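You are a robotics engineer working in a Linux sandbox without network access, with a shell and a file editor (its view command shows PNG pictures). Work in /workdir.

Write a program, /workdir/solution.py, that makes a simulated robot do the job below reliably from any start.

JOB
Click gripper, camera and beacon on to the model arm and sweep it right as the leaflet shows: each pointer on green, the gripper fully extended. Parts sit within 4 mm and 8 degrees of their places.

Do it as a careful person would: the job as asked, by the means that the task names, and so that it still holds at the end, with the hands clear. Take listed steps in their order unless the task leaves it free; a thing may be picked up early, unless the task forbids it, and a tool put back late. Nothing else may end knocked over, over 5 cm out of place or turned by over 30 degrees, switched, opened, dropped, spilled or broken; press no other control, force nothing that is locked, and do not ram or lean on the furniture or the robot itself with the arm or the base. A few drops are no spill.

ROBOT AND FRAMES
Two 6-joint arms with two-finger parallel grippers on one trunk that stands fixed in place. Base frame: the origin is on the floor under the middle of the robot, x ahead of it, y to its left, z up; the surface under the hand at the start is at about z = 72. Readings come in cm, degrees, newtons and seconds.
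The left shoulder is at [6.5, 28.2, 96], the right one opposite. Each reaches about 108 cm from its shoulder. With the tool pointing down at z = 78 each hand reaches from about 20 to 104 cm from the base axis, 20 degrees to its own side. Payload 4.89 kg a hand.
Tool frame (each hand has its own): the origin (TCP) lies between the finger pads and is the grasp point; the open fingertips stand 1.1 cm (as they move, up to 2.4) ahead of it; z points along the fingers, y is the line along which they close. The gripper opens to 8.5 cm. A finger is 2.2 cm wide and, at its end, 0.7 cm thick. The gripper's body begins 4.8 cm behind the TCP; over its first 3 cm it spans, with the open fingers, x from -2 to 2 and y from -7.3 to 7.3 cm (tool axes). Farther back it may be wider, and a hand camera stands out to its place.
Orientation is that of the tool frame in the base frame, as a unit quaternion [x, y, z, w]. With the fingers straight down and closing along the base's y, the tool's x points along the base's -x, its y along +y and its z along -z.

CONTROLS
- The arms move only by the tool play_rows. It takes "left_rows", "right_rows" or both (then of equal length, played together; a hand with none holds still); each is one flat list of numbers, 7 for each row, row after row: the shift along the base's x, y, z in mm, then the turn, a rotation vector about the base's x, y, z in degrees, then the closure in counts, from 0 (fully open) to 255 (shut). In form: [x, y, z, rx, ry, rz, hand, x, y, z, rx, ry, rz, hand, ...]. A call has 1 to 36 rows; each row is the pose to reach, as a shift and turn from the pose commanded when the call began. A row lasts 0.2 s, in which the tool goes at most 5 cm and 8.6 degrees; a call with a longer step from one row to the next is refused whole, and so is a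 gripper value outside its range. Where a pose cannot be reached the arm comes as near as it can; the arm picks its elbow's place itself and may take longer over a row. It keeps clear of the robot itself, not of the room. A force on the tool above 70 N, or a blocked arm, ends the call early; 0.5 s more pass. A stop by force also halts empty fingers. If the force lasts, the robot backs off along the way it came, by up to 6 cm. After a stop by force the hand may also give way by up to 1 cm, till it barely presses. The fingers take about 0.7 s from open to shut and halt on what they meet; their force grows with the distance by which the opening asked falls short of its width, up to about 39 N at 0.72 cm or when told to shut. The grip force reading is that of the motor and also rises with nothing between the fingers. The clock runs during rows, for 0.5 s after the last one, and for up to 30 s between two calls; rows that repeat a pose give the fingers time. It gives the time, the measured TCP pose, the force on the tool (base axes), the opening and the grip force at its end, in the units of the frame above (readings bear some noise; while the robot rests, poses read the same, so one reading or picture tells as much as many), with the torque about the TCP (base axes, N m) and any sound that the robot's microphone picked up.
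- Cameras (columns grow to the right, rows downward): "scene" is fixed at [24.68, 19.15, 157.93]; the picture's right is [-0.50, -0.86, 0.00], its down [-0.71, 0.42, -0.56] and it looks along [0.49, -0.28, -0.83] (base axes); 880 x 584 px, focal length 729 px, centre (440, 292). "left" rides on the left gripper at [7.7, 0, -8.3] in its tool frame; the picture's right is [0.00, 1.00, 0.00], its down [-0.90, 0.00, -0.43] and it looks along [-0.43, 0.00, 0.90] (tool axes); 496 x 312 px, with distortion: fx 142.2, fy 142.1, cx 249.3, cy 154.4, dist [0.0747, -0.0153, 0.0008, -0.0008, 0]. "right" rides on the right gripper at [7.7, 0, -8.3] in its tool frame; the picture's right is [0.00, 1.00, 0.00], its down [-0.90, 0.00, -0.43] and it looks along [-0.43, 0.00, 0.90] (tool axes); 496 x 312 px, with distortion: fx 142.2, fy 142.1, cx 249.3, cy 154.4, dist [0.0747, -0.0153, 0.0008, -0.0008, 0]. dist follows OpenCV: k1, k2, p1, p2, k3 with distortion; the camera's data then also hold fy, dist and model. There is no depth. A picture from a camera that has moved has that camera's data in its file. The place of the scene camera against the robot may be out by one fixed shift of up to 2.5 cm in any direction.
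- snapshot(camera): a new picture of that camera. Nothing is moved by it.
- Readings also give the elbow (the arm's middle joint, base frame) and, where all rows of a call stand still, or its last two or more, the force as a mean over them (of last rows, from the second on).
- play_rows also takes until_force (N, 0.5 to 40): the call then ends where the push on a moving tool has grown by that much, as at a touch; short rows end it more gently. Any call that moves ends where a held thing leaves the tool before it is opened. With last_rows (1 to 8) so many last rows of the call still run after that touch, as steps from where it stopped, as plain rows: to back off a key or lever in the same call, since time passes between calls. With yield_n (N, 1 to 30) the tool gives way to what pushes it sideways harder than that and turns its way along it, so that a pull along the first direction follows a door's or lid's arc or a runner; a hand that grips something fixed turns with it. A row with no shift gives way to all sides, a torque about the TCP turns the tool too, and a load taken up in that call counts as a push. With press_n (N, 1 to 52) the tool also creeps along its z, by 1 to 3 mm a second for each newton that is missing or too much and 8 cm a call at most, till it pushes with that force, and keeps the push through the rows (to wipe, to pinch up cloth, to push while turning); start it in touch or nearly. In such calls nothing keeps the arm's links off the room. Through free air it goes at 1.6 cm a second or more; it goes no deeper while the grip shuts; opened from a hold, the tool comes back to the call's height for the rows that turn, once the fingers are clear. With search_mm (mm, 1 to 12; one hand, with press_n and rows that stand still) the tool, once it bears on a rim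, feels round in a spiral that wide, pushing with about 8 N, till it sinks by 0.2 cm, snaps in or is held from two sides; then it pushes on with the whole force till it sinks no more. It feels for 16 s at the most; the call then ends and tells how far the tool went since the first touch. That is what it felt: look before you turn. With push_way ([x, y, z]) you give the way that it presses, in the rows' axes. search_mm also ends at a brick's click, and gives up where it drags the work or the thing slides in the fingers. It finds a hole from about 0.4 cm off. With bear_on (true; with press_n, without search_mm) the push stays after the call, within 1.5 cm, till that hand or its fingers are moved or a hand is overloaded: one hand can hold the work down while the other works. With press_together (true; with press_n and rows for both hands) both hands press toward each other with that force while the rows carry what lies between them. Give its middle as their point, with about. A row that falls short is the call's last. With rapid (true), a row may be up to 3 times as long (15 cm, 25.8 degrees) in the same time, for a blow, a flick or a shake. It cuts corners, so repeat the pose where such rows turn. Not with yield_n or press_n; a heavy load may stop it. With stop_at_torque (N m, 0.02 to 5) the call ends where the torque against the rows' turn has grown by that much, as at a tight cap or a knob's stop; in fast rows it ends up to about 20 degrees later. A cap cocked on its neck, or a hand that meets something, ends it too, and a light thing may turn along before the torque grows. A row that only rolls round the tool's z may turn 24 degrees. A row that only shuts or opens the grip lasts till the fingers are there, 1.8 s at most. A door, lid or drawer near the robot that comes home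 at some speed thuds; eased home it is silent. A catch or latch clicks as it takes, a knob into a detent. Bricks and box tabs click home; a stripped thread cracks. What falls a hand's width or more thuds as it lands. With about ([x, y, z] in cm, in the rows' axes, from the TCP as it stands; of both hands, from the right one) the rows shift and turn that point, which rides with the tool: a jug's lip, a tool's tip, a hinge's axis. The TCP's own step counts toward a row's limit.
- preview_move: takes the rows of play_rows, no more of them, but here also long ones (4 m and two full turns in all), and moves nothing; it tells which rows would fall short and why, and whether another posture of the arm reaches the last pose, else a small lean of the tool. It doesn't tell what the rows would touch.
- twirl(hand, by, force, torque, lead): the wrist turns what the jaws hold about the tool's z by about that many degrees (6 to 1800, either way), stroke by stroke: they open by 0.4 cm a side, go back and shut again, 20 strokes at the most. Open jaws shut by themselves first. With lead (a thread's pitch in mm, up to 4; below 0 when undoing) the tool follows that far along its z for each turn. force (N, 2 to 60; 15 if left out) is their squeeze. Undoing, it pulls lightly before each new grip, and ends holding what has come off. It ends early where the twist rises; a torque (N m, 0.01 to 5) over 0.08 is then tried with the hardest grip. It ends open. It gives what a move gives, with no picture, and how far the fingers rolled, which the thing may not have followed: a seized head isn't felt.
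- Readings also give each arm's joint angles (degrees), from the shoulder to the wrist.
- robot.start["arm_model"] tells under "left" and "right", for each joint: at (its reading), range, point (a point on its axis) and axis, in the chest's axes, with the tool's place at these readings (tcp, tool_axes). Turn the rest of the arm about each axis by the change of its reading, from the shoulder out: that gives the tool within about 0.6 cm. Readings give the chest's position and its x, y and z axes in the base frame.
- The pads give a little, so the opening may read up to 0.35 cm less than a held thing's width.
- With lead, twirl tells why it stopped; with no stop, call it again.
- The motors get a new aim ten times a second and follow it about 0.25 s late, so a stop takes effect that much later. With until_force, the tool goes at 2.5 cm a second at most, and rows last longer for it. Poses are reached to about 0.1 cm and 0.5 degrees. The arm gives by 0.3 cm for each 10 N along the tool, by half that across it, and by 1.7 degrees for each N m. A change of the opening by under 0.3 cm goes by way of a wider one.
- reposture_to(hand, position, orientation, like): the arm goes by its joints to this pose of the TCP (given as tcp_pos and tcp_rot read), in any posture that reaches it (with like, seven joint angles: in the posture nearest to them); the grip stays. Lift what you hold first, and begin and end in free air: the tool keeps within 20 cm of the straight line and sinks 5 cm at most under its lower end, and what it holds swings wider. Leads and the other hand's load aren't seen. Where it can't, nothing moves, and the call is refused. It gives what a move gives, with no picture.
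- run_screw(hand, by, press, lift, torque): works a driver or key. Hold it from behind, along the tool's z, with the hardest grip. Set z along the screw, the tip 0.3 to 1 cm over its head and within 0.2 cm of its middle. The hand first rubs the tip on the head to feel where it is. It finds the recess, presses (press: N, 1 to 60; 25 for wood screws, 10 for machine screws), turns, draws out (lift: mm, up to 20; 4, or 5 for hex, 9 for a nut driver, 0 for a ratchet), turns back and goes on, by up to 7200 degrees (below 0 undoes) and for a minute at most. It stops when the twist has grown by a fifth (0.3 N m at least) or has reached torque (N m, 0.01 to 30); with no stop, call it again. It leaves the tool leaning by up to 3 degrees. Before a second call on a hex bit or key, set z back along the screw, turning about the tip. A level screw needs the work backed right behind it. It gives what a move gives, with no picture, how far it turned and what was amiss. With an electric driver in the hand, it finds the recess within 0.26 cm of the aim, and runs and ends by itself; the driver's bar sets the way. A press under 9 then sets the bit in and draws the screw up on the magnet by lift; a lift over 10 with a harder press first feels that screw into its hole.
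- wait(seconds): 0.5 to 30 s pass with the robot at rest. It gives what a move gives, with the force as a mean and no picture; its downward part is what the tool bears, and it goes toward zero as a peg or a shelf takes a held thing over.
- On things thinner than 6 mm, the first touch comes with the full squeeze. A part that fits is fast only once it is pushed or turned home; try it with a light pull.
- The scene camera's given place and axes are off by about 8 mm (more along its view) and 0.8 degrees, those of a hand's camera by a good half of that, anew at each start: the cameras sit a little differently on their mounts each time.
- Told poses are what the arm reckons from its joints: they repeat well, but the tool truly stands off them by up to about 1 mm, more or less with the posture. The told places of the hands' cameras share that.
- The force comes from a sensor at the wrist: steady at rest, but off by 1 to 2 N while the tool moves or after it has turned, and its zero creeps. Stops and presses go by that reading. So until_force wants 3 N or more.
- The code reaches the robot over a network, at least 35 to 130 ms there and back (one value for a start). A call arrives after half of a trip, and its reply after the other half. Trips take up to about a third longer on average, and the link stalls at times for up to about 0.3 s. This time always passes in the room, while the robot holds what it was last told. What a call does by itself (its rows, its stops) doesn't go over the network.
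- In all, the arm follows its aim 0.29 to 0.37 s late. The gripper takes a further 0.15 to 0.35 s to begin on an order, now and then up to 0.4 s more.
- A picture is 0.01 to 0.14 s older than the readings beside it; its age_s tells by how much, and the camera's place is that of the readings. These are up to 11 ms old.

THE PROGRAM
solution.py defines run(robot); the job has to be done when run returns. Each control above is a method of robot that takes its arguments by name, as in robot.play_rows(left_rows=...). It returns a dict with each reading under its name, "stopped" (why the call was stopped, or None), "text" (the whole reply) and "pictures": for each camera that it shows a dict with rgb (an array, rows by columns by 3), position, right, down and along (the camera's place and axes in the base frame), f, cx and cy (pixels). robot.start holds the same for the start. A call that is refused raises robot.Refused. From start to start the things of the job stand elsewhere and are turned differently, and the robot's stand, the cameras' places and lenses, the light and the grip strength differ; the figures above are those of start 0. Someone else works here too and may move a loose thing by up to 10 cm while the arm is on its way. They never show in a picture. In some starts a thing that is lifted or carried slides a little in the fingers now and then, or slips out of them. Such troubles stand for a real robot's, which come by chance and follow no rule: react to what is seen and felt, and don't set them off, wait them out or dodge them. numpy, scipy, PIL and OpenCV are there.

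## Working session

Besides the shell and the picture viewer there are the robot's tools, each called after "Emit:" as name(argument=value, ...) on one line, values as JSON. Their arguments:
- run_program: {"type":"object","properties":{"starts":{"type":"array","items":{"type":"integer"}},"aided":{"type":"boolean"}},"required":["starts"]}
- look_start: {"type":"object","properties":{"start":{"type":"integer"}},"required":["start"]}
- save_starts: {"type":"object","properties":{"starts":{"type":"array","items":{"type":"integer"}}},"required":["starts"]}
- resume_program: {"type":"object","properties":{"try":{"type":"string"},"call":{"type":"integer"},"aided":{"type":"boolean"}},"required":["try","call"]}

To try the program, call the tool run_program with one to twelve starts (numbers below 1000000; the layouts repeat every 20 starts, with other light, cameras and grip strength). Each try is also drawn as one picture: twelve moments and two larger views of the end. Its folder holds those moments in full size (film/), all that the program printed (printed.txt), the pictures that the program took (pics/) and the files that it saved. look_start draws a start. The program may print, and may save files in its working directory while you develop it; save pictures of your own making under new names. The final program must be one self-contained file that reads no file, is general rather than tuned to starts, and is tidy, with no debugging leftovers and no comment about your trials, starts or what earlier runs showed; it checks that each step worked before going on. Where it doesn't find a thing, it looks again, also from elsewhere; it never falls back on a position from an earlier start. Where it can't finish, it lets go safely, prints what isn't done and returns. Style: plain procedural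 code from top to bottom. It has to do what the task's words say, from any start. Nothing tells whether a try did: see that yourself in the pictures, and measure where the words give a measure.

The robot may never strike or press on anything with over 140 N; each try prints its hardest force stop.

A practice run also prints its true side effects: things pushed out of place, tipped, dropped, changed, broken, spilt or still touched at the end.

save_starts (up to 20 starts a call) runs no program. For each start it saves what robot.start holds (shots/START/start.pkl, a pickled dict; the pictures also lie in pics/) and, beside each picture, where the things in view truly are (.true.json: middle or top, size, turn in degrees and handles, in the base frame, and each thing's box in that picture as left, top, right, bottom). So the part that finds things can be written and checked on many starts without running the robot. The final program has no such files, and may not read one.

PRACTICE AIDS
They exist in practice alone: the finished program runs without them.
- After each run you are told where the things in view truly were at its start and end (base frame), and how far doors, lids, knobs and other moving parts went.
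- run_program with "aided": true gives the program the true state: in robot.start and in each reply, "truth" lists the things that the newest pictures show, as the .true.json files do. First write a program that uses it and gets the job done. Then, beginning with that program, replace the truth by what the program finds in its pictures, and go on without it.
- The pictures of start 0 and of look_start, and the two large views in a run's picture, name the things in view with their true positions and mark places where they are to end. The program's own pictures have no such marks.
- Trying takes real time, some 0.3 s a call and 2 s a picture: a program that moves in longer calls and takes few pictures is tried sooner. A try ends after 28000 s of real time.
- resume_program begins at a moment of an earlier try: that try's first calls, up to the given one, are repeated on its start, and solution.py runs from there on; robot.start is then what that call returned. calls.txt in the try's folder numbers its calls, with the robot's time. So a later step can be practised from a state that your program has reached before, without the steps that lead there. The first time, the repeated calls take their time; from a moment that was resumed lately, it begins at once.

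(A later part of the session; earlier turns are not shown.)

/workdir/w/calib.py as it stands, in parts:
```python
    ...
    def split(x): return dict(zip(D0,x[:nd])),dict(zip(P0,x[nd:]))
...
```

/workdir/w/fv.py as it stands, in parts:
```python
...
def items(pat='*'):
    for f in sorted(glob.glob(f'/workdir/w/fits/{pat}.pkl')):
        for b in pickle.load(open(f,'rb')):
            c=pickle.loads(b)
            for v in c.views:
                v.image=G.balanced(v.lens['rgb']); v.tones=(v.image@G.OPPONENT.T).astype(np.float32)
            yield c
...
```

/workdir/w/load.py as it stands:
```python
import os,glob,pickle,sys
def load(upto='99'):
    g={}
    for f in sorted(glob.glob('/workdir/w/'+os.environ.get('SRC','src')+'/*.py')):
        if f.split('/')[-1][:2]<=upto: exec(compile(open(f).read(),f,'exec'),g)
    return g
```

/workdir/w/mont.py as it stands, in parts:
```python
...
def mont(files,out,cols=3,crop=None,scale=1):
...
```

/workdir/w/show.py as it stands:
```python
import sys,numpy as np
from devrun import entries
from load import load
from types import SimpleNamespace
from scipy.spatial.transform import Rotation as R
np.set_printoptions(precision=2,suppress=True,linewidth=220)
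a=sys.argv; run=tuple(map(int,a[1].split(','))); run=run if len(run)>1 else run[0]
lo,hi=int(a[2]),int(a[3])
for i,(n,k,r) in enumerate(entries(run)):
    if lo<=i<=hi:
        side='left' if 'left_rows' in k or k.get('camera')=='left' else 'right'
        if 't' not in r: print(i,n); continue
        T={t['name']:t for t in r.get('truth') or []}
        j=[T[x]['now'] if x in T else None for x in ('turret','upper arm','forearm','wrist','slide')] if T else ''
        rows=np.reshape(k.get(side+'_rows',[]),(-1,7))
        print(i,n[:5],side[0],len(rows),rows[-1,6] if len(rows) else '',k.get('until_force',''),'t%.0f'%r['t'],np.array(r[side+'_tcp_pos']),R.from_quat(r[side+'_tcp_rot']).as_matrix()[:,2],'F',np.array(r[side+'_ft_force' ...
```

Emit:
run_program(starts=[42,43,44,46,48,49,52,53,55,57])

```text
start 42: the program ran to its end; ended at 642 s after 259 calls; force stops 0; side effects: none; picture: runs/026_start42/film.png
truly, at the start (base frame, cm): beacon middle [76.1, 17.7, 73.9], turned -165.0 degrees; model gripper middle [83.4, 10.4, 74.2], turned 97.0 degrees; model camera middle [64.8, 10.6, 73.9], turned 53.0 degrees; turret middle [77.5, -3.7, 81.0], turned to -45.0 degrees (shut -45.0, open 0.0); parts block middle [62.7, 17.1, 72.6], turned -87.0 degrees; upper arm middle [82.8, 1.6, 82.5], turned to -90.0 degrees (shut -90.0, open 45.0); slide middle [90.2, 9.0, 86.9], slid to -0.0 (shut 0.0, open 3.0); forearm middle [89.0, 7.8, 82.5], turned to -0.0 degrees (shut 0.0, open 110.0)
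truly, at the end (base frame, cm): beacon middle [72.7, 0.8, 75.1], turned 103.0 degrees; model gripper middle [77.5, -23.1, 93.5], turned -180.0 degrees; model camera middle [77.5, -17.9, 97.9], turned 180.0 degrees; slide middle [77.5, -20.6, 94.2], slid to 3.0 (shut 0.0, open 3.0); wrist middle [77.5, -15.8, 96.2], turned to 44.7 degrees (shut -30.0, open 90.0); forearm middle [77.5, -12.0, 95.2], turned to 45.1 degrees (shut 0.0, open 110.0); parts block middle [62.7, 17.1, 72.6], turned -87.0 degrees; upper arm middle [77.5, -5.6, 89.8], turned to 14.5 degrees (shut -90.0, open 45.0)
truly, parts that move: turret turns from -45 (shut) to 0 (open) degrees: -45 at the start, -45 to -0 on the way, -0 at the end; upper arm turns from -90 (shut) to 45 (open) degrees: -90 at the start, -90 to 14.5 on the way, 14.5 at the end; slide slides from 0 (shut) to 30 (open) mm: -0 at the start, -0 to 30 on the way, 30 at the end; forearm turns from 0 (shut) to 110 (open) degrees: -0 at the start, -0 to 46.2 on the way, 45.1 at the end; wrist turns from -30 (shut) to 90 (open) degrees: 90 at the start, 44.7 to 90 on the way, 44.7 at the end
[31] shoulder l [-44.9  -0.1   0.3  90.2   0.1]
[31] wrist l [-44.9  -0.1   0.3  90.2   0.1]
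[31] elbow l [-44.9  -0.1   0.3  90.2   0.1]
[46] pick gripper True left w 2.96 3.0 tilt25
   [55]  snap
[63] shoulder l [-45.1  -0.1   0.3  88.9   0.1]
[63] wrist l [-45.1  -0.1   0.3  88.9   0.1]
[63] elbow l [-45.1  -0.1   0.3  88.9   0.1]
[77] pick camera True left w 2.17 2.2 tilt12
   [85]  snap
[105] pick beacon True left w 2.13 2.16 tilt4
   [113]  snap
[138] turret l [-0.   0.1  0.3 89.2  0. ]
[156] elbow l [ 0.3  0.1 46.6 89.1 -0. ]
[174] wrist l [-0.3  0.  45.4 44.8  0.1]
[206] stroke shoulder right 105.7 op [2.24, 2.24, 2.24, 2.28] dF [2, 16, 17, 18, 18, 15, 15, 1, 1]
[213] shoulder r [ -1.3 103.8  44.8  45.1  -0. ]
[233] slide r [  0.1 104.6  45.   44.3   2.9]
[259] end [77.54 -3.62 72.02] [ -0.08 104.59  45.13  44.09   2.87] ['gripper', 'camera', 'beacon'] cpu 38
Done.

start 43: the program ran to its end; ended at 634 s after 256 calls; force stops 0; side effects: none; picture: runs/026_start43/film.png
truly, at the start (base frame, cm): beacon middle [77.3, 15.2, 73.9], turned -132.0 degrees; model gripper middle [62.9, -0.3, 74.2], turned 5.0 degrees; model camera middle [74.3, 10.2, 73.9], turned -150.0 degrees; turret middle [72.5, -13.7, 81.0], turned to -45.0 degrees (shut -45.0, open 0.0); parts block middle [68.5, 12.3, 72.6], turned -90.0 degrees; upper arm middle [77.8, -8.4, 82.5], turned to -90.0 degrees (shut -90.0, open 45.0); slide middle [85.2, -1.0, 86.9], slid to -0.0 (shut 0.0, open 3.0); wrist middle [85.8, -0.4, 84.7], turned to 90.0 degrees (shut -30.0, open 90.0); arm leaflet middle [96.6, 10.7, 85.3], turned -73.0 degrees; forearm middle [84.0, -2.2, 82.5], turned to -0.0 degrees (shut 0.0, open 110.0)
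truly, at the end (base frame, cm): beacon middle [67.7, -9.2, 75.1], turned 139.0 degrees; model gripper middle [72.4, -33.1, 93.2], turned 0.0 degrees; model camera middle [72.4, -28.1, 97.7], turned 0.0 degrees; wrist middle [72.4, -25.9, 96.1], turned to 45.8 degrees (shut -30.0, open 90.0); slide middle [72.4, -30.6, 93.9], slid to 3.0 (shut 0.0, open 3.0); forearm middle [72.4, -22.1, 95.1], turned to 45.2 degrees (shut 0.0, open 110.0); upper arm middle [72.5, -15.6, 89.8], turned to 14.9 degrees (shut -90.0, open 45.0); turret middle [72.5, -13.7, 81.0], turned to -0.4 degrees (shut -45.0, open 0.0); parts block middle [68.5, 12.3, 72.6], turned -90.0 degrees
truly, parts that move: turret turns from -45 (shut) to 0 (open) degrees: -45 at the start, -45 to 0 on the way, -0.4 at the end; upper arm turns from -90 (shut) to 45 (open) degrees: -90 at the start, -90 to 14.9 on the way, 14.9 at the end; slide slides from 0 (shut) to 30 (open) mm: -0 at the start, -0 to 30 on the way, 30 at the end; wrist turns from -30 (shut) to 90 (open) degrees: 90 at the start, 45.8 to 90 on the way, 45.8 at the end; forearm turns from 0 (shut) to 110 (open) degrees: -0 at the start, -0 to 46.3 on the way, 45.2 at the end
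[30] shoulder l [-45.   -0.1   0.1  90.2   0. ]
[30] wrist l [-45.   -0.1   0.1  90.2   0. ]
[30] elbow l [-45.   -0.1   0.1  90.2   0. ]
[44] pick gripper True left w 2.96 3.0 tilt8
   [53]  snap
[61] shoulder l [-45.    0.    0.1  89.7   0.1]
[61] wrist l [-45.    0.    0.1  89.7   0.1]
[61] elbow l [-45.    0.    0.1  89.7   0.1]
[74] pick camera True left w 2.17 2.21 tilt12
   [83]  snap
[105] pick beacon True left w 2.13 2.16 tilt4
   [114]  snap
[139] turret l [ 0.  -0.   0.1 89.8  0. ]
[158] elbow l [-0.   0.2 46.7 89.6 -0. ]
[174] wrist l [-0.1  0.2 45.  46.2  0.1]
[212] shoulder r [ -3.1 104.   45.   46.2  -0.1]
[229] slide r [ -0.3 104.5  45.4  45.7   3. ]
[256] end [ 72.4  -13.78  72.  ] [ -0.37 104.54  45.55  45.55   2.95] ['gripper', 'camera', 'beacon'] cpu 35
Done.

start 44: the program ran to its end; ended at 640 s after 260 calls; force stops 0; side effects: none; picture: runs/026_start44/film.png
truly, at the start (base frame, cm): beacon middle [70.3, 19.6, 74.1], turned -115.0 degrees; model gripper middle [68.7, -0.7, 74.2], turned 49.0 degrees; model camera middle [75.0, 7.4, 73.9], turned -88.0 degrees; turret middle [72.5, -13.7, 81.0], turned to -45.0 degrees (shut -45.0, open 0.0); upper arm middle [77.8, -8.4, 82.5], turned to -90.0 degrees (shut -90.0, open 45.0); parts block middle [69.0, 16.9, 72.6], turned -115.0 degrees; slide middle [85.2, -1.0, 86.9], slid to -0.0 (shut 0.0, open 3.0); forearm middle [84.0, -2.2, 82.5], turned to -0.0 degrees (shut 0.0, open 110.0); wrist middle [85.8, -0.4, 84.7], turned to 90.0 degrees (shut -30.0, open 90.0)
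truly, at the end (base frame, cm): beacon middle [67.7, -9.2, 75.1], turned -112.0 degrees; model gripper middle [72.4, -32.8, 93.5], turned 180.0 degrees; model camera middle [72.4, -27.8, 98.0], turned 180.0 degrees; wrist middle [72.4, -25.6, 96.4], turned to 47.6 degrees (shut -30.0, open 90.0); slide middle [72.4, -30.3, 94.2], slid to 2.9 (shut 0.0, open 3.0); forearm middle [72.5, -21.8, 95.3], turned to 43.9 degrees (shut 0.0, open 110.0); upper arm middle [72.5, -15.5, 89.8], turned to 14.2 degrees (shut -90.0, open 45.0); turret middle [72.5, -13.7, 81.0], turned to -0.3 degrees (shut -45.0, open 0.0); parts block middle [69.0, 16.9, 72.6], turned -115.0 degrees
truly, parts that move: turret turns from -45 (shut) to 0 (open) degrees: -45 at the start, -45 to 0 on the way, -0.3 at the end; upper arm turns from -90 (shut) to 45 (open) degrees: -90 at the start, -90 to 14.2 on the way, 14.2 at the end; slide slides from 0 (shut) to 30 (open) mm: -0 at the start, -0 to 29 on the way, 29 at the end; forearm turns from 0 (shut) to 110 (open) degrees: -0 at the start, -0 to 45.7 on the way, 43.9 at the end; wrist turns from -30 (shut) to 90 (open) degrees: 90 at the start, 47.6 to 90 on the way, 47.6 at the end
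[31] shoulder l [-45.1  -0.3   0.2  90.5   0.1]
[31] wrist l [-45.1  -0.3   0.2  90.5   0.1]
[31] elbow l [-45.1  -0.3   0.2  90.5   0.1]
[44] pick gripper True left w 2.96 3.0 tilt8
   [54]  snap
[62] shoulder l [-45.1  -0.   -0.2  90.    0.1]
[62] wrist l [-45.1  -0.   -0.2  90.    0.1]
[62] elbow l [-45.1  -0.   -0.2  90.    0.1]
[75] pick camera True left w 2.17 2.18 tilt12
   [84]  snap
[106] pick beacon True left w 2.13 2.11 tilt4
   [116]  snap
[116] push 0.0 left [-0.03  0.04  0.11] Fz [0.6, 5.6, 0.3, 2.9, 5.2] F [-3.8  2.   5.2]
[140] turret l [-0.   0.   0.3 89.6 -0. ]
[160] elbow l [ 0.1  0.  46.3 89.6 -0.1]
[179] wrist l [-0.1  0.  44.5 47.5  0.1]
[218] shoulder r [ -2.9 103.6  43.5  48.2   0.1]
[236] slide r [ -0.3 104.5  43.5  47.4   2.8]
[260] end [ 72.53 -13.63  71.99] [ -0.18 104.35  43.66  47.08   2.86] ['gripper', 'camera', 'beacon'] cpu 38
Done.

start 46: the program ran to its end; ended at 652 s after 258 calls; force stops 0; side effects: none; picture: runs/026_start46/film.png
truly, at the start (base frame, cm): beacon middle [91.8, 21.6, 73.9], turned 26.0 degrees; model gripper middle [65.5, 7.8, 74.2], turned -165.0 degrees; model camera middle [72.5, 26.4, 73.9], turned 145.0 degrees; turret middle [77.5, -3.7, 81.0], turned to -45.0 degrees (shut -45.0, open 0.0); upper arm middle [82.8, 1.6, 82.5], turned to -90.0 degrees (shut -90.0, open 45.0); parts block middle [68.5, 26.8, 72.6], turned -103.0 degrees; slide middle [90.2, 9.0, 86.9], slid to -0.0 (shut 0.0, open 3.0); forearm middle [89.0, 7.8, 82.5], turned to -0.0 degrees (shut 0.0, open 110.0); wrist middle [90.8, 9.6, 84.7], turned to 90.0 degrees (shut -30.0, open 90.0)
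truly, at the end (base frame, cm): beacon middle [72.7, 0.8, 75.1], turned 87.0 degrees; model gripper middle [77.4, -22.9, 93.5], turned 180.0 degrees; model camera middle [77.4, -17.8, 98.0], turned -1.0 degrees; slide middle [77.4, -20.4, 94.2], slid to 3.0 (shut 0.0, open 3.0); wrist middle [77.4, -15.6, 96.3], turned to 46.9 degrees (shut -30.0, open 90.0); forearm middle [77.4, -11.8, 95.3], turned to 44.5 degrees (shut 0.0, open 110.0); parts block middle [68.5, 26.8, 72.6], turned -103.0 degrees; upper arm middle [77.5, -5.5, 89.8], turned to 14.1 degrees (shut -90.0, open 45.0)
truly, parts that move: turret turns from -45 (shut) to 0 (open) degrees: -45 at the start, -45 to -0.2 on the way, -0.4 at the end; upper arm turns from -90 (shut) to 45 (open) degrees: -90 at the start, -90 to 14.1 on the way, 14.1 at the end; slide slides from 0 (shut) to 30 (open) mm: -0 at the start, -0 to 30 on the way, 30 at the end; forearm turns from 0 (shut) to 110 (open) degrees: -0 at the start, -0 to 45.9 on the way, 44.5 at the end; wrist turns from -30 (shut) to 90 (open) degrees: 90 at the start, 46.9 to 90 on the way, 46.9 at the end
[31] shoulder l [-45.   -0.2   0.   90.4   0.1]
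[31] wrist l [-45.   -0.2   0.   90.4   0.1]
[31] elbow l [-45.   -0.2   0.   90.4   0.1]
[44] pick gripper True left w 2.96 3.0 tilt8
   [53]  snap
[60] shoulder l [-45.3  -0.1   0.1  89.9   0.1]
[60] wrist l [-45.3  -0.1   0.1  89.9   0.1]
[60] elbow l [-45.3  -0.1   0.1  89.9   0.1]
[75] pick camera True left w 2.17 2.2 tilt12
   [84]  snap
[106] pick beacon True left w 2.13 2.12 tilt4
   [116]  snap
[141] turret l [-0.2 -0.1  0.2 89.5  0.1]
[159] elbow l [-0.3  0.  46.5 89.1 -0. ]
[176] wrist l [-0.2 -0.1 44.5 47.9  0. ]
[215] shoulder r [ -2.6 103.2  44.2  47.7  -0.1]
[233] slide r [ -0.4 104.2  44.4  46.5   2.9]
[258] end [77.47 -3.66 72.04] [ -0.47 104.05  44.63  46.46   2.89] ['gripper', 'camera', 'beacon'] cpu 36
Done.

start 48: the program ran to its end; ended at 694 s after 292 calls; force stops 0; side effects: none; picture: runs/026_start48/film.png
truly, at the start (base frame, cm): beacon middle [66.6, 30.2, 73.9], turned 115.0 degrees; model gripper middle [60.1, -3.5, 74.2], turned -148.0 degrees; model camera middle [63.3, 18.7, 73.9], turned 44.0 degrees; turret middle [72.5, -8.7, 81.0], turned to -45.0 degrees (shut -45.0, open 0.0); parts block middle [68.5, 17.3, 72.6], turned -90.0 degrees; upper arm middle [77.8, -3.4, 82.5], turned to -90.0 degrees (shut -90.0, open 45.0); slide middle [85.2, 4.0, 86.9], slid to -0.0 (shut 0.0, open 3.0); wrist middle [85.8, 4.6, 84.7], turned to 90.0 degrees (shut -30.0, open 90.0); forearm middle [84.0, 2.8, 82.5], turned to -0.0 degrees (shut 0.0, open 110.0)
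truly, at the end (base frame, cm): beacon middle [67.7, -4.2, 75.1], turned 88.0 degrees; model gripper middle [72.3, -28.3, 93.0], turned 179.0 degrees; model camera middle [72.4, -23.3, 97.6], turned -1.0 degrees; slide middle [72.3, -25.8, 93.7], slid to 3.0 (shut 0.0, open 3.0); wrist middle [72.4, -21.0, 95.9], turned to 45.2 degrees (shut -30.0, open 90.0); forearm middle [72.4, -17.2, 95.0], turned to 45.3 degrees (shut 0.0, open 110.0); upper arm middle [72.5, -10.7, 89.7], turned to 15.6 degrees (shut -90.0, open 45.0); turret middle [72.5, -8.7, 81.0], turned to -0.5 degrees (shut -45.0, open 0.0); parts block middle [68.5, 17.3, 72.6], turned -90.0 degrees
truly, parts that move: turret turns from -45 (shut) to 0 (open) degrees: -45 at the start, -45 to 0 on the way, -0.5 at the end; upper arm turns from -90 (shut) to 45 (open) degrees: -90 at the start, -90 to 15.6 on the way, 15.6 at the end; slide slides from 0 (shut) to 30 (open) mm: -0 at the start, -0 to 30 on the way, 30 at the end; wrist turns from -30 (shut) to 90 (open) degrees: 90 at the start, 45.2 to 90 on the way, 45.2 at the end; forearm turns from 0 (shut) to 110 (open) degrees: -0 at the start, -0 to 46.7 on the way, 45.3 at the end
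[31] shoulder l [-45.1  -0.3   0.4  90.8   0.2]
[31] wrist l [-45.1  -0.3   0.4  90.8   0.2]
[31] elbow l [-45.1  -0.3   0.4  90.8   0.2]
[37] locate gripper 0.54 [60.12 -3.5  72.03]
[45] pick gripper True left w 2.96 3.01 tilt4
   [46] 11 (left hand): the held thing left the tool; the comma 
[46]   travel failed left [84.97  4.1  94.49] [65.14 -3.53 87.93]
[46] shoulder l [-45.1  -0.3   0.4  90.8   0.2]
[46] wrist l [-45.1  -0.3   0.4  90.8   0.2]
[46] elbow l [-45.1  -0.3   0.4  90.8   0.2]
[66] pick gripper True left w 2.96 3.01 tilt4
   [74]  snap
[82] shoulder l [-44.6  -0.1   0.2  89.7   0.1]
[82] wrist l [-44.6  -0.1   0.2  89.7   0.1]
[82] elbow l [-44.6  -0.1   0.2  89.7   0.1]
[88] locate camera 0.53 [63.35 18.67 71.97]
[96] pick camera False left w 2.17 3.76 tilt4
[96] shoulder l [-44.6  -0.1   0.2  89.7   0.1]
[96] wrist l [-44.6  -0.1   0.2  89.7   0.1]
[96] elbow l [-44.6  -0.1   0.2  89.7   0.1]
[102] locate camera 0.49 [63.25 18.71 72.02]
[109] pick camera True left w 2.17 2.24 tilt4
   [117]  snap
[143] pick beacon True left w 2.13 2.11 tilt60
   [152]  snap
[177] turret l [ 0.  -0.1 -0.1 90.4  0.1]
[195] elbow l [-0.2 -0.2 47.7 88.8 -0.1]
[211] wrist l [-0.1  0.  45.2 46.1  0.1]
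[249] shoulder r [ -0.8 104.7  45.1  46.1  -0. ]
[267] slide r [ -0.3 105.   45.8  45.1   3. ]
[292] end [72.41 -8.9  72.03] [ -0.32 105.12  45.72  45.07   2.93] ['gripper', 'camera', 'beacon'] cpu 50
Done.

start 49: the program ran to its end; ended at 628 s after 259 calls; force stops 0; side effects: none; picture: runs/026_start49/film.png
truly, at the start (base frame, cm): beacon middle [84.1, 8.8, 73.9], turned 59.0 degrees; model gripper middle [62.8, 1.7, 74.2], turned -14.0 degrees; model camera middle [75.1, 7.7, 73.9], turned 153.0 degrees; parts block middle [68.5, 12.3, 72.6], turned -90.0 degrees; turret middle [72.5, -13.7, 81.0], turned to -45.0 degrees (shut -45.0, open 0.0); upper arm middle [77.8, -8.4, 82.5], turned to -90.0 degrees (shut -90.0, open 45.0); slide middle [85.2, -1.0, 86.9], slid to -0.0 (shut 0.0, open 3.0); wrist middle [85.8, -0.4, 84.7], turned to 90.0 degrees (shut -30.0, open 90.0); forearm middle [84.0, -2.2, 82.5], turned to -0.0 degrees (shut 0.0, open 110.0)
truly, at the end (base frame, cm): beacon middle [67.7, -9.2, 75.1], turned 148.0 degrees; model gripper middle [72.4, -33.1, 93.0], turned 0.0 degrees; model camera middle [72.5, -28.1, 97.6], turned 180.0 degrees; wrist middle [72.5, -25.9, 96.0], turned to 46.5 degrees (shut -30.0, open 90.0); slide middle [72.4, -30.6, 93.7], slid to 3.0 (shut 0.0, open 3.0); forearm middle [72.5, -22.1, 95.1], turned to 45.5 degrees (shut 0.0, open 110.0); upper arm middle [72.5, -15.6, 89.8], turned to 14.8 degrees (shut -90.0, open 45.0); turret middle [72.5, -13.7, 81.0], turned to -0.2 degrees (shut -45.0, open 0.0); parts block middle [68.5, 12.3, 72.6], turned -90.0 degrees
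truly, parts that move: turret turns from -45 (shut) to 0 (open) degrees: -45 at the start, -45 to 0 on the way, -0.2 at the end; upper arm turns from -90 (shut) to 45 (open) degrees: -90 at the start, -90 to 14.8 on the way, 14.8 at the end; slide slides from 0 (shut) to 30 (open) mm: -0 at the start, -0 to 30 on the way, 30 at the end; wrist turns from -30 (shut) to 90 (open) degrees: 90 at the start, 46.5 to 90 on the way, 46.5 at the end; forearm turns from 0 (shut) to 110 (open) degrees: -0 at the start, -0 to 46.7 on the way, 45.5 at the end
[31] shoulder l [-45.   -0.1   0.3  90.    0.1]
[31] wrist l [-45.   -0.1   0.3  90.    0.1]
[31] elbow l [-45.   -0.1   0.3  90.    0.1]
[44] pick gripper True left w 2.96 3.0 tilt8
[46]   hold [0.07 0.   0.34] 0.4 [85.2  -1.03 90.16]
   [53]  snap
[61] shoulder l [-45.2  -0.3   0.9  89.3   0.1]
[61] wrist l [-45.2  -0.3   0.9  89.3   0.1]
[61] elbow l [-45.2  -0.3   0.9  89.3   0.1]
[74] pick camera True left w 2.17 2.21 tilt12
[76]   hold [-0.09  0.    0.3 ] -0.8 [87.33  1.11 87.22]
   [82]  snap
[104] pick beacon True left w 2.13 2.16 tilt4
   [114]  snap
[138] turret l [-0.  -0.1  0.3 90.3  0.1]
[159] elbow l [-0.   0.7 47.  89.6 -0.1]
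[178] wrist l [-0.1  0.1 45.6 46.8  0. ]
[216] shoulder r [ -3.3 104.1  45.3  46.9  -0. ]
[234] slide r [ -0.5 105.1  45.2  46.2   2.9]
[259] end [ 72.63 -13.61  72.03] [ -0.29 104.92  45.73  45.58   2.82] ['gripper', 'camera', 'beacon'] cpu 36
Done.

start 52: the program ran to its end; ended at 719 s after 284 calls; force stops 0; side effects: none; picture: runs/026_start52/film.png
truly, at the start (base frame, cm): beacon middle [60.3, 31.2, 73.9], turned 144.0 degrees; model gripper middle [56.5, 19.2, 74.2], turned -156.0 degrees; model camera middle [61.3, 24.1, 73.9], turned -157.0 degrees; turret middle [72.5, 1.3, 81.0], turned to -45.0 degrees (shut -45.0, open 0.0); upper arm middle [77.8, 6.6, 82.5], turned to -90.0 degrees (shut -90.0, open 45.0); parts block middle [68.5, 27.3, 72.6], turned -90.0 degrees; slide middle [85.2, 14.0, 86.9], slid to -0.0 (shut 0.0, open 3.0); forearm middle [84.0, 12.8, 82.5], turned to -0.0 degrees (shut 0.0, open 110.0); wrist middle [85.8, 14.6, 84.7], turned to 90.0 degrees (shut -30.0, open 90.0); arm leaflet middle [98.3, 30.0, 85.3], turned -72.0 degrees
truly, at the end (base frame, cm): beacon middle [67.7, 5.8, 75.1], turned 134.0 degrees; model gripper middle [72.5, -18.3, 93.0], turned -180.0 degrees; model camera middle [72.5, -13.3, 97.6], turned 0.0 degrees; slide middle [72.5, -15.8, 93.7], slid to 3.0 (shut 0.0, open 3.0); wrist middle [72.5, -11.1, 95.9], turned to 44.7 degrees (shut -30.0, open 90.0); forearm middle [72.5, -7.2, 94.9], turned to 45.6 degrees (shut 0.0, open 110.0); parts block middle [68.5, 27.3, 72.6], turned -90.0 degrees; upper arm middle [72.5, -0.7, 89.7], turned to 15.6 degrees (shut -90.0, open 45.0)
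truly, parts that move: turret turns from -45 (shut) to 0 (open) degrees: -45 at the start, -45 to 0 on the way, 0 at the end; upper arm turns from -90 (shut) to 45 (open) degrees: -90 at the start, -90 to 15.6 on the way, 15.6 at the end; slide slides from 0 (shut) to 30 (open) mm: -0 at the start, -0 to 30 on the way, 30 at the end; forearm turns from 0 (shut) to 110 (open) degrees: -0 at the start, -0 to 46.6 on the way, 45.6 at the end; wrist turns from -30 (shut) to 90 (open) degrees: 90 at the start, 44.7 to 90 on the way, 44.7 at the end
[32] shoulder l [-45.   -0.1   0.2  90.3   0.1]
[32] wrist l [-45.   -0.1   0.2  90.3   0.1]
[32] elbow l [-45.   -0.1   0.2  90.3   0.1]
[46] pick gripper True left w 2.15 2.2 tilt0
   [54]  snap
[61] shoulder l [-44.7   0.2   0.1  90.2   0.1]
[61] wrist l [-44.7   0.2   0.1  90.2   0.1]
[61] elbow l [-44.7   0.2   0.1  90.2   0.1]
[75] pick camera True left w 2.17 2.2 tilt4
   [84]  snap
[113] pick beacon True left w 2.13 2.16 tilt4
   [122]  snap
[146] turret l [ 0.1  0.1  0.1 90.2  0. ]
[163] elbow l [ 0.3  0.6 46.5 89.8 -0.1]
[182] wrist l [-0.   0.3 45.4 45.1  0.1]
[222] shoulder l [ -0.1 105.   45.2  45.3  -0. ]
[258] slide r [  0.2 105.3  45.8  44.5   2.9]
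[284] end [72.56  1.23 71.97] [  0.09 105.48  45.67  44.68   3.02] ['gripper', 'camera', 'beacon'] cpu 37
Done.

start 53: the program ran to its end; ended at 682 s after 277 calls; force stops 0; side effects: none; picture: runs/026_start53/film.png
truly, at the start (base frame, cm): beacon middle [83.1, 29.2, 73.9], turned -36.0 degrees; model gripper middle [60.6, 2.2, 74.2], turned 97.0 degrees; model camera middle [78.5, 19.9, 73.9], turned -79.0 degrees; parts block middle [73.5, 27.3, 72.6], turned -90.0 degrees; slide middle [90.2, 14.0, 86.9], slid to -0.0 (shut 0.0, open 3.0); wrist middle [90.8, 14.6, 84.7], turned to 90.0 degrees (shut -30.0, open 90.0); forearm middle [89.0, 12.8, 82.5], turned to -0.0 degrees (shut 0.0, open 110.0); upper arm middle [82.8, 6.6, 82.5], turned to -90.0 degrees (shut -90.0, open 45.0); turret middle [77.5, 1.3, 81.0], turned to -45.0 degrees (shut -45.0, open 0.0); arm leaflet middle [102.5, 18.0, 85.3], turned -107.0 degrees
truly, at the end (base frame, cm): beacon middle [72.7, 5.8, 75.1], turned -37.0 degrees; model gripper middle [77.4, -18.1, 93.0], turned 180.0 degrees; model camera middle [77.4, -13.2, 97.7], turned 0.0 degrees; slide middle [77.4, -15.7, 93.8], slid to 3.0 (shut 0.0, open 3.0); wrist middle [77.4, -10.9, 96.0], turned to 47.4 degrees (shut -30.0, open 90.0); forearm middle [77.4, -7.1, 95.1], turned to 44.1 degrees (shut 0.0, open 110.0); parts block middle [73.5, 27.3, 72.6], turned -90.0 degrees
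truly, parts that move: slide slides from 0 (shut) to 30 (open) mm: -0 at the start, -0 to 30 on the way, 30 at the end; wrist turns from -30 (shut) to 90 (open) degrees: 90 at the start, 47.4 to 90 on the way, 47.4 at the end; forearm turns from 0 (shut) to 110 (open) degrees: -0 at the start, -0 to 45.5 on the way, 44.1 at the end; upper arm turns from -90 (shut) to 45 (open) degrees: -90 at the start, -90 to 15.5 on the way, 15.5 at the end; turret turns from -45 (shut) to 0 (open) degrees: -45 at the start, -45 to -0.1 on the way, -0.4 at the end
[32] shoulder l [-44.9  -0.1   0.2  89.9   0. ]
[32] wrist l [-44.9  -0.1   0.2  89.9   0. ]
[32] elbow l [-44.9  -0.1   0.2  89.9   0. ]
[46] pick gripper True left w 2.96 2.99 tilt4
   [55]  snap
[62] shoulder l [-45.   -0.1   0.4  89.6   0.1]
[62] wrist l [-45.   -0.1   0.4  89.6   0.1]
[62] elbow l [-45.   -0.1   0.4  89.6   0.1]
[76] pick camera True left w 2.17 2.19 tilt8
   [84]  snap
[105] pick beacon True left w 2.13 2.12 tilt4
   [115]  snap
[115] push 0.0 left [-0.11  0.05  0.22] Fz [1.8, 1.4, -0.3, 0.0, 5.1] F [-3.7  1.2  5.1]
[139] turret l [-0.3 -0.1  0.1 90.4  0.1]
[157] elbow l [-0.5  0.4 45.9 89.8 -0.1]
[174] wrist l [-0.2  0.4 43.7 48.   0.1]
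[214] shoulder l [ -2.6 104.7  43.8  48.    0. ]
[251] slide r [ -0.2 105.9  43.9  47.    2.9]
[277] end [77.54  1.42 72.01] [ -0.31 105.6   43.72  47.18   2.88] ['gripper', 'camera', 'beacon'] cpu 39
Done.

start 55: the program ran to its end; ended at 659 s after 262 calls; force stops 0; side effects: none; picture: runs/026_start55/film.png
truly, at the start (base frame, cm): beacon middle [72.0, 14.0, 73.9], turned -20.0 degrees; model gripper middle [47.9, -16.1, 74.2], turned 157.0 degrees; model camera middle [58.6, 2.5, 73.9], turned 13.0 degrees; slide middle [80.2, -1.0, 86.9], slid to -0.0 (shut 0.0, open 3.0); turret middle [67.5, -13.7, 81.0], turned to -45.0 degrees (shut -45.0, open 0.0); wrist middle [80.8, -0.4, 84.7], turned to 90.0 degrees (shut -30.0, open 90.0); parts block middle [63.5, 12.3, 72.6], turned -90.0 degrees; forearm middle [79.0, -2.2, 82.5], turned to -0.0 degrees (shut 0.0, open 110.0); upper arm middle [72.8, -8.4, 82.5], turned to -90.0 degrees (shut -90.0, open 45.0); arm leaflet middle [91.4, 13.0, 85.3], turned -75.0 degrees
truly, at the end (base frame, cm): beacon middle [62.7, -9.2, 75.1], turned 44.0 degrees; model gripper middle [67.5, -33.2, 93.1], turned 0.0 degrees; model camera middle [67.5, -28.2, 97.7], turned 0.0 degrees; wrist middle [67.5, -25.9, 96.0], turned to 46.2 degrees (shut -30.0, open 90.0); slide middle [67.5, -30.7, 93.8], slid to 3.0 (shut 0.0, open 3.0); forearm middle [67.5, -22.1, 95.0], turned to 44.9 degrees (shut 0.0, open 110.0); upper arm middle [67.5, -15.7, 89.8], turned to 15.3 degrees (shut -90.0, open 45.0); turret middle [67.5, -13.7, 81.0], turned to -0.0 degrees (shut -45.0, open 0.0); parts block middle [63.5, 12.3, 72.6], turned -90.0 degrees
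truly, parts that move: slide slides from 0 (shut) to 30 (open) mm: -0 at the start, -0 to 30 on the way, 30 at the end; turret turns from -45 (shut) to 0 (open) degrees: -45 at the start, -45 to 0 on the way, -0 at the end; wrist turns from -30 (shut) to 90 (open) degrees: 90 at the start, 46.2 to 90 on the way, 46.2 at the end; forearm turns from 0 (shut) to 110 (open) degrees: -0 at the start, -0 to 46.2 on the way, 44.9 at the end; upper arm turns from -90 (shut) to 45 (open) degrees: -90 at the start, -90 to 15.3 on the way, 15.3 at the end
[31] shoulder l [-44.9  -0.1   0.1  90.6   0.1]
[31] wrist l [-44.9  -0.1   0.1  90.6   0.1]
[31] elbow l [-44.9  -0.1   0.1  90.6   0.1]
[48] pick gripper True left w 2.15 2.2 tilt16
   [58]  snap
[65] shoulder l [-44.8  -0.1   0.3  89.5   0. ]
[65] wrist l [-44.8  -0.1   0.3  89.5   0. ]
[65] elbow l [-44.8  -0.1   0.3  89.5   0. ]
[79] pick camera True left w 2.17 2.2 tilt4
   [88]  snap
[109] pick beacon True left w 2.13 2.16 tilt4
   [117]  snap
[141] turret l [ 0.1 -0.2  0.2 90.2  0.1]
[160] elbow l [-0.   0.4 46.6 89.3 -0. ]
[180] wrist l [ 0.2  0.2 44.8 46.9  0.1]
[219] shoulder r [ -3.4 104.7  44.4  47.5  -0. ]
[238] slide r [  0.  105.3  45.   45.8   2.9]
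[262] end [ 67.56 -13.79  72.01] [ -0.05 105.53  44.63  45.95   2.95] ['gripper', 'camera', 'beacon'] cpu 36
Done.

start 57: the program ran to its end; ended at 687 s after 277 calls; force stops 0; side effects: none; picture: runs/026_start57/film.png
truly, at the start (base frame, cm): beacon middle [70.7, 15.9, 73.1], turned -42.0 degrees; model gripper middle [73.4, -1.2, 74.2], turned -118.0 degrees; model camera middle [74.6, 3.7, 73.9], turned 99.0 degrees; turret middle [72.5, -13.7, 81.0], turned to -45.0 degrees (shut -45.0, open 0.0); parts block middle [64.2, 8.1, 72.6], turned -91.0 degrees; upper arm middle [77.8, -8.4, 82.5], turned to -90.0 degrees (shut -90.0, open 45.0); arm leaflet middle [96.9, 17.1, 85.3], turned -75.0 degrees; slide middle [85.2, -1.0, 86.9], slid to -0.0 (shut 0.0, open 3.0); wrist middle [85.8, -0.4, 84.7], turned to 90.0 degrees (shut -30.0, open 90.0); forearm middle [84.0, -2.2, 82.5], turned to -0.0 degrees (shut 0.0, open 110.0)
truly, at the end (base frame, cm): beacon middle [67.7, -9.2, 75.1], turned 131.0 degrees; model gripper middle [72.3, -33.3, 93.3], turned -1.0 degrees; model camera middle [72.4, -28.1, 97.8], turned 179.0 degrees; wrist middle [72.4, -25.9, 96.0], turned to 44.3 degrees (shut -30.0, open 90.0); slide middle [72.3, -30.7, 94.0], slid to 3.0 (shut 0.0, open 3.0); forearm middle [72.4, -22.1, 95.0], turned to 45.4 degrees (shut 0.0, open 110.0); upper arm middle [72.5, -15.7, 89.8], turned to 15.1 degrees (shut -90.0, open 45.0); turret middle [72.5, -13.7, 81.0], turned to -0.6 degrees (shut -45.0, open 0.0); parts block middle [64.2, 8.1, 72.6], turned -91.0 degrees
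truly, parts that move: turret turns from -45 (shut) to 0 (open) degrees: -45 at the start, -45 to 0 on the way, -0.6 at the end; upper arm turns from -90 (shut) to 45 (open) degrees: -90 at the start, -90 to 15.1 on the way, 15.1 at the end; slide slides from 0 (shut) to 30 (open) mm: -0 at the start, -0 to 30 on the way, 30 at the end; wrist turns from -30 (shut) to 90 (open) degrees: 90 at the start, 44.3 to 90 on the way, 44.3 at the end; forearm turns from 0 (shut) to 110 (open) degrees: -0 at the start, -0 to 46.6 on the way, 45.4 at the end
[31] shoulder l [-45.   -0.3   0.5  89.6   0. ]
[31] wrist l [-45.   -0.3   0.5  89.6   0. ]
[31] elbow l [-45.   -0.3   0.5  89.6   0. ]
[47] pick gripper True left w 2.96 2.99 tilt25
   [57]  snap
[64] shoulder l [-45.3  -0.3   0.5  89.6   0. ]
[64] wrist l [-45.3  -0.3   0.5  89.6   0. ]
[64] elbow l [-45.3  -0.3   0.5  89.6   0. ]
[78] pick camera True left w 2.17 2.21 tilt12
   [86]  snap
[108] pick beacon True left w 2.13 2.18 tilt68
   [112] 14 (left hand): the force on the tool changed by as muc 
[114] set_down [56.    4.   72.11]
[128] pick beacon True left w 2.13 2.18 tilt4
   [137]  snap
[161] turret l [ 0.  -0.   0.1 90.1  0.1]
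[182] elbow l [-0.1 -0.  47.  89.5 -0.1]
[199] wrist l [-0.  -0.1 45.1 45.1  0.1]
[236] shoulder r [ -0.9 104.1  45.3  44.9  -0.1]
[252] slide r [ -0.4 104.7  45.6  44.    2.9]
[277] end [ 72.34 -13.82  72.01] [ -0.41 104.49  45.8   44.09   2.97] ['gripper', 'camera', 'beacon'] cpu 39
Done.
```

```bash
cd /workdir/w; export OMP_NUM_THREADS=1; python show.py 26,44 219 230 | cut -c1-200; echo;  python show.py 26,43 213 223 | cut -c1-200; ls ../runs/026_start48/pics | sed -n 14,40p | tr '\n' ' '; cat mont.py
```

```text
219 play_ r 4 135.0  t530 [ 72.11 -11.88  97.8 ] [ 0.13 -0.63 -0.77] F [5.9 4.3 0.3] M [-0.51  0.59 -0.57] 3.98 0.1   
220 play_ r 26 135.0  t537 [ 65.61 -26.   106.12] [-0.39 -0.07 -0.92] F [ 7.2  5.3 -0.4] M [-0.67  0.95  0.23] 3.98 0.0   
221 play_ r 26 135.0  t543 [ 61.91 -36.95 114.98] [-0.08  0.81 -0.58] F [11.8  9.7 -2.2] M [-0.44  0.99  1.46] 4.02 0.1   
222 play_ r 16 135.0  t546 [ 71.42 -33.51  97.97] [ 0.04  0.87 -0.49] F [12.1  9.7 -2.4] M [-0.27  0.82  1.44] 3.98 0.1   
223 snapshot
224 play_ r 12 135.0 6 t550 [ 71.64 -29.13  95.57] [ 0.05  0.86 -0.5 ] F [ 0.2 -0.5 -0.1] M [0.04 0.01 0.03] 3.98 0.0   
225 play_ r 4 253.0  t552 [ 71.64 -29.13  95.57] [ 0.05  0.86 -0.5 ] F [-0.2 -0.5 -0.1] M [0.04 0.04 0.06] 2.42 22.0   
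226 play_ r 9 253.0  t554 [ 71.85 -30.11  95.14] [ 0.03  0.87 -0.5 ] F [-0.9  3.9  0.1] M [-0.04 -0.07  0.1 ] 2.42 22.2   
227 play_ r 8 253.0  t557 [ 72.15 -31.1   94.88] [ 0.02  0.87 -0.5 ] F [-0.9  3.3  0. ] M [-0.08 -0.01  0.18] 2.42 21.7   
228 play_ r 8 253.0  t559 [ 72.42 -32.12  94.61] [ 0.    0.87 -0.5 ] F [-1.3  3.8  0. ] M [-0.04 -0.1   0.12] 2.42 21.7   
229 play_ r 4 134.0  t561 [ 72.48 -32.24  94.69] [ 0.    0.87 -0.5 ] F [0.4 0.5 0.5] M [-0.11  0.04  0.04] 4.1 0.2   
230 play_ r 8 134.0  t563 [ 72.45 -36.61  97.17] [ 0.    0.87 -0.5 ] F [-0.3  0.3 -0.2] M [-0.01 -0.03 -0.04] 4.1 0.2   

213 play_ r 4 135.0  t520 [ 77.29 -24.63 101.87] [-0.2   0.61 -0.76] F [2.2 7.6 4.1] M [-1.05  0.17  0.56] 4.04 0.2   
214 play_ r 19 135.0  t525 [ 71.42 -33.36  97.55] [ 0.04  0.87 -0.49] F [0.8 7.8 4.9] M [-0.99  0.13  0.22] 4.04 0.0   
215 snapshot
216 play_ r 12 135.0 6 t529 [ 71.6  -29.06  95.06] [ 0.04  0.87 -0.49] F [ 0.5 -0.2 -0.4] M [0.07 0.02 0.06] 4.04 0.1   
217 play_ r 4 253.0  t531 [ 71.6  -29.07  95.07] [ 0.04  0.87 -0.49] F [ 0.3 -0.2 -0.1] M [ 0.   -0.05 -0.12] 2.4 24.4   
218 play_ r 9 253.0  t533 [ 71.82 -30.    94.71] [ 0.03  0.87 -0.49] F [-0.2  5.  -0.3] M [-0.01  0.12 -0.07] 2.4 23.8   
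219 play_ r 9 253.0  t536 [ 72.04 -31.23  94.37] [ 0.01  0.87 -0.49] F [-0.7  4.4 -0.3] M [-0.03 -0.1   0.01] 2.4 24.0   
220 play_ r 8 253.0  t538 [ 72.37 -32.13  94.12] [-0.    0.87 -0.49] F [-1.1  3.9 -0.7] M [0.06 0.   0.11] 2.4 23.9   
221 play_ r 4 134.0  t540 [ 72.49 -32.34  94.12] [-0.    0.87 -0.49] F [-0.2  0.3 -0.3] M [ 0.02  0.   -0.03] 4.04 0.1   
222 play_ r 8 134.0  t543 [ 72.44 -36.67  96.61] [-0.    0.87 -0.49] F [ 0.1  0.3 -0.5] M [0.05 0.02 0.  ] 4.04 0.0   
223 play_ r 26 0.0  t549 [ 72.8  -22.26 104.1 ] [-0.46  0.02 -0.89] F [-1.1 -3.  -2.6] M [ 0.32 -0.02 -0.28] 8.47 0.0   
011_left.png 013_left.json 013_left.png 016_left.json 016_left.png 018_left.json 018_left.png 021_left.json 021_left.png 024_left.json 024_left.png 028_left.json 028_left.png 031_left.json 031_left.png 035_left.json 035_left.png 038_left.json 038_left.png 041_left.json 041_left.png 043_left.json 043_left.png 046_left.json 046_left.png 048_left.json 048_left.png import sys
from PIL import Image
def mont(files,out,cols=3,crop=None,scale=1):
    ims=[Image.open(f).convert('RGB') if isinstance(f,str) else Image.fromarray(f) for f in files]
    if crop: ims=[i.crop(crop) for i in ims]
    ims=[i.resize((int(i.width*scale),int(i.height*scale)),Image.BICUBIC) for i in ims]
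    w=max(i.width for i in ims);h=max(i.height for i in ims)
    W=Image.new('RGB',(w*cols,h*((len(ims)+cols-1)//cols)))
    for k,i in enumerate(ims): W.paste(i,((k%cols)*w,(k//cols)*h))
    W.save(out)
```

```bash
cd /workdir/w; ls ../runs/026_start48/pics | grep png | sed -n 12,45p | tr '\n' ' '; python - <<'E'
from mont import mont
import glob
f=sorted(glob.glob('../runs/026_start48/pics/*left.png'))
pick=[x for x in f if 33<=int(x.split('/')[-1][:3])<=39][:3]+[x for x in f if 97<=int(x.split('/')[-1][:3])<=103][:3]
print(pick); mont(pick,'a.png',3)
E
```

```text
024_left.png 028_left.png 031_left.png 035_left.png 038_left.png 041_left.png 043_left.png 046_left.png 048_left.png 054_left.png 056_left.png 063_left.png 066_left.png 070_left.png 072_left.png 075_left.png 077_left.png 081_left.png 083_left.png 089_left.png 091_left.png 099_left.png 102_left.png 105_left.png 108_left.png 110_left.png 112_left.png 116_left.png 118_left.png 124_left.png 126_left.png 129_left.png 133_left.png 135_left.png ['../runs/026_start48/pics/035_left.png', '../runs/026_start48/pics/038_left.png', '../runs/026_start48/pics/099_left.png', '../runs/026_start48/pics/102_left.png']
```

View /workdir/w/a.png

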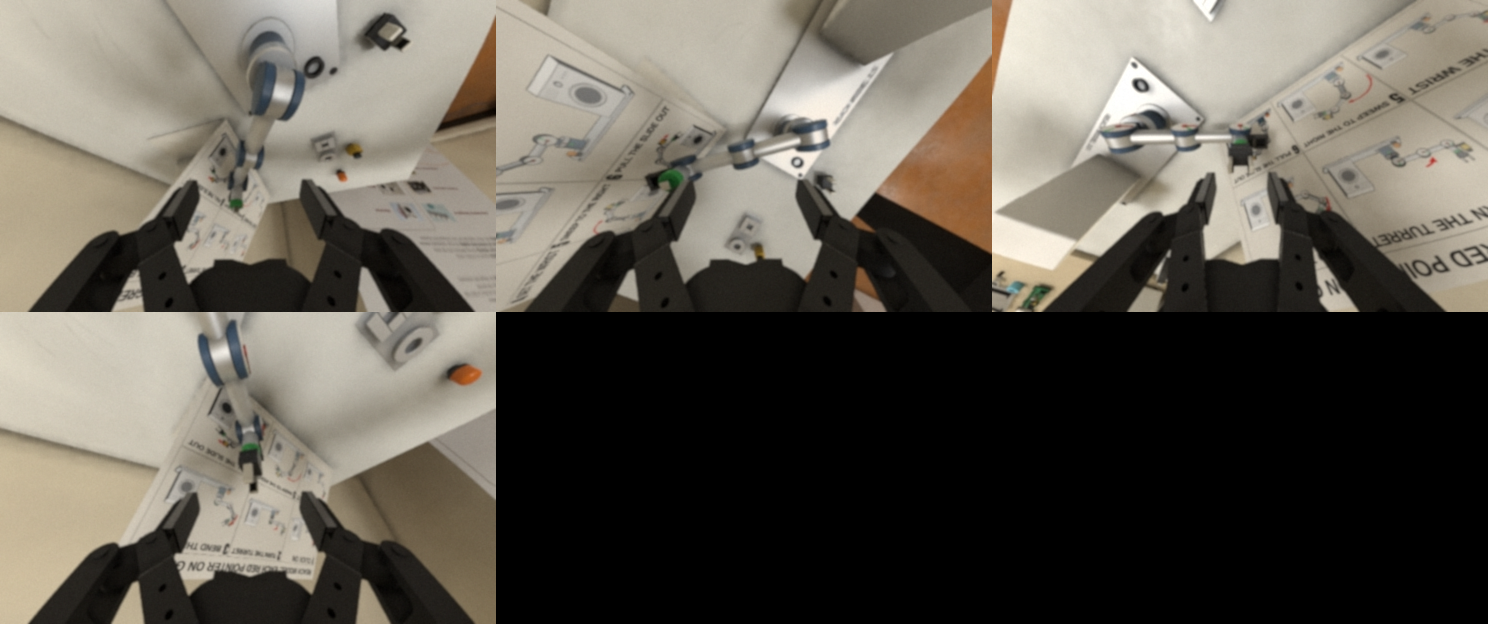

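```bash
cd /workdir/w; export OMP_NUM_THREADS=1; cat > sharp.py <<'E'
import glob,cv2,numpy as np,re
def sharp(f):
    g=cv2.imread(f).astype(np.float32).mean(2)[170:300]
    gx=np.hypot(cv2.Sobel(g,-1,1,0)/8,cv2.Sobel(g,-1,0,1)/8)
    k=np.ones((9,9)); rng=cv2.dilate(g,k)-cv2.erode(g,k); top=cv2.dilate(gx,np.ones((3,3)))
    m=(rng>90)&(gx==top)&(gx>10)
    return 0.4/np.percentile((gx/np.maximum(rng,1))[m],75)
if __name__=='__main__':
  out={}
  for d in sorted(glob.glob('../runs/*')):
    s=int(d.split('start')[-1]) if 'start' in d else None
    for side in('left','right'):
        fs=sorted(glob.glob(f'{d}/pics/*_{side}.png'))[:4]
        if fs and (s,side) not in out: out[s,side]=np.median([sharp(f) for f in fs])
  v=np.array(list(out.values())); print(len(v),np.percentile(v,[0,10,50,90,100]).round(2))
  print([(k,round(float(x),2)) for k,x in sorted(out.items(),key=lambda t:-t[1])[:14]])
E
python sharp.py; cat grab.py; ls fits
```

```text
116 [0.84 0.87 0.95 1.16 1.31]
[((48, 'left'), 1.31), ((31, 'left'), 1.28), ((33, 'right'), 1.24), ((18, 'right'), 1.23), ((37, 'right'), 1.23), ((25, 'right'), 1.22), ((3, 'left'), 1.22), ((0, 'left'), 1.21), ((32, 'left'), 1.21), ((104, 'right'), 1.21), ((29, 'right'), 1.18), ((16, 'left'), 1.17), ((14, 'right'), 1.16), ((36, 'right'), 1.12)]
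"""replay a run and store the inputs of every top-level fit with the truth"""
from rp import *
import hooks,sys,pickle,copy,io,contextlib,os
def grab(run,src,drop=0):
    os.environ['SRC']=src
    g=load('99'); rp=Replay(run); out=[]; pics={}; depth=[0]
    def strip(v):
        pics.setdefault(id(v.lens['rgb']),v.lens['rgb'])
        return SimpleNamespace(**{**vars(v),'image':None,'tones':None,'lens':{**v.lens,'rgb':id(v.lens['rgb'])}})
    def conv(a):
        if isinstance(a,SimpleNamespace) and hasattr(a,'lens'): return strip(a)
        if isinstance(a,list) and a and hasattr(a[0],'lens'): return [strip(v) for v in a]
        return a
    def wrap(name):
        f0=g[name]
        def f(cell,*a):
            if depth[0]: return f0(cell,*a)
            d=dict(vars(cell)); d['robot']=None; d['overview']=[]; d['reply']=None
            fr=sys._getframe(1)
            while fr.f_code.co_name in('w','f'): fr=fr.f_back
            b=pickle.dumps((SimpleNamespace(**d),[conv(x) for x in a]))
            depth[0]+=1
            try: r=f0(cell,*a)
            finally: depth[0]-=1
            out.append(SimpleNamespace(run=run,n=rp.n,fn=name,who=fr.f_code.co_name,blob=b,result=r,truth=copy.deepcopy(rp.truth)))
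            return r
        g[name]=f
    for n in('fit_part','fit_resting','fit_model','fit_mount','fit_hold'): wrap(n)
    hooks.install(g,rp,False,drop)
    with contextlib.redirect_stdout(io.StringIO()):
        try: g['run'](rp)
        except End as e: print(e,file=sys.stderr)
    pickle.dump((out,pics),open('/workdir/w/fits/%d_%d.pkl'%run,'wb')); print(run,rp.n,len(out),flush=True)
if __name__=='__main__':
    os.makedirs('/workdir/w/fits',exist_ok=True)
    for s in sys.argv[4:]: grab((int(sys.argv[1]),int(s)),sys.argv[2],int(sys.argv[3]))
19_10.pkl
19_13.pkl
19_14.pkl
19_16.pkl
19_18.pkl
19_5.pkl
19_8.pkl
19_9.pkl
21_1.pkl
21_12.pkl
21_3.pkl
21_6.pkl
21_7.pkl
23_20.pkl
23_21.pkl
23_25.pkl
23_26.pkl
23_27.pkl
23_28.pkl
23_29.pkl
23_30.pkl
24_31.pkl
24_32.pkl
24_33.pkl
24_35.pkl
24_36.pkl
24_38.pkl
```

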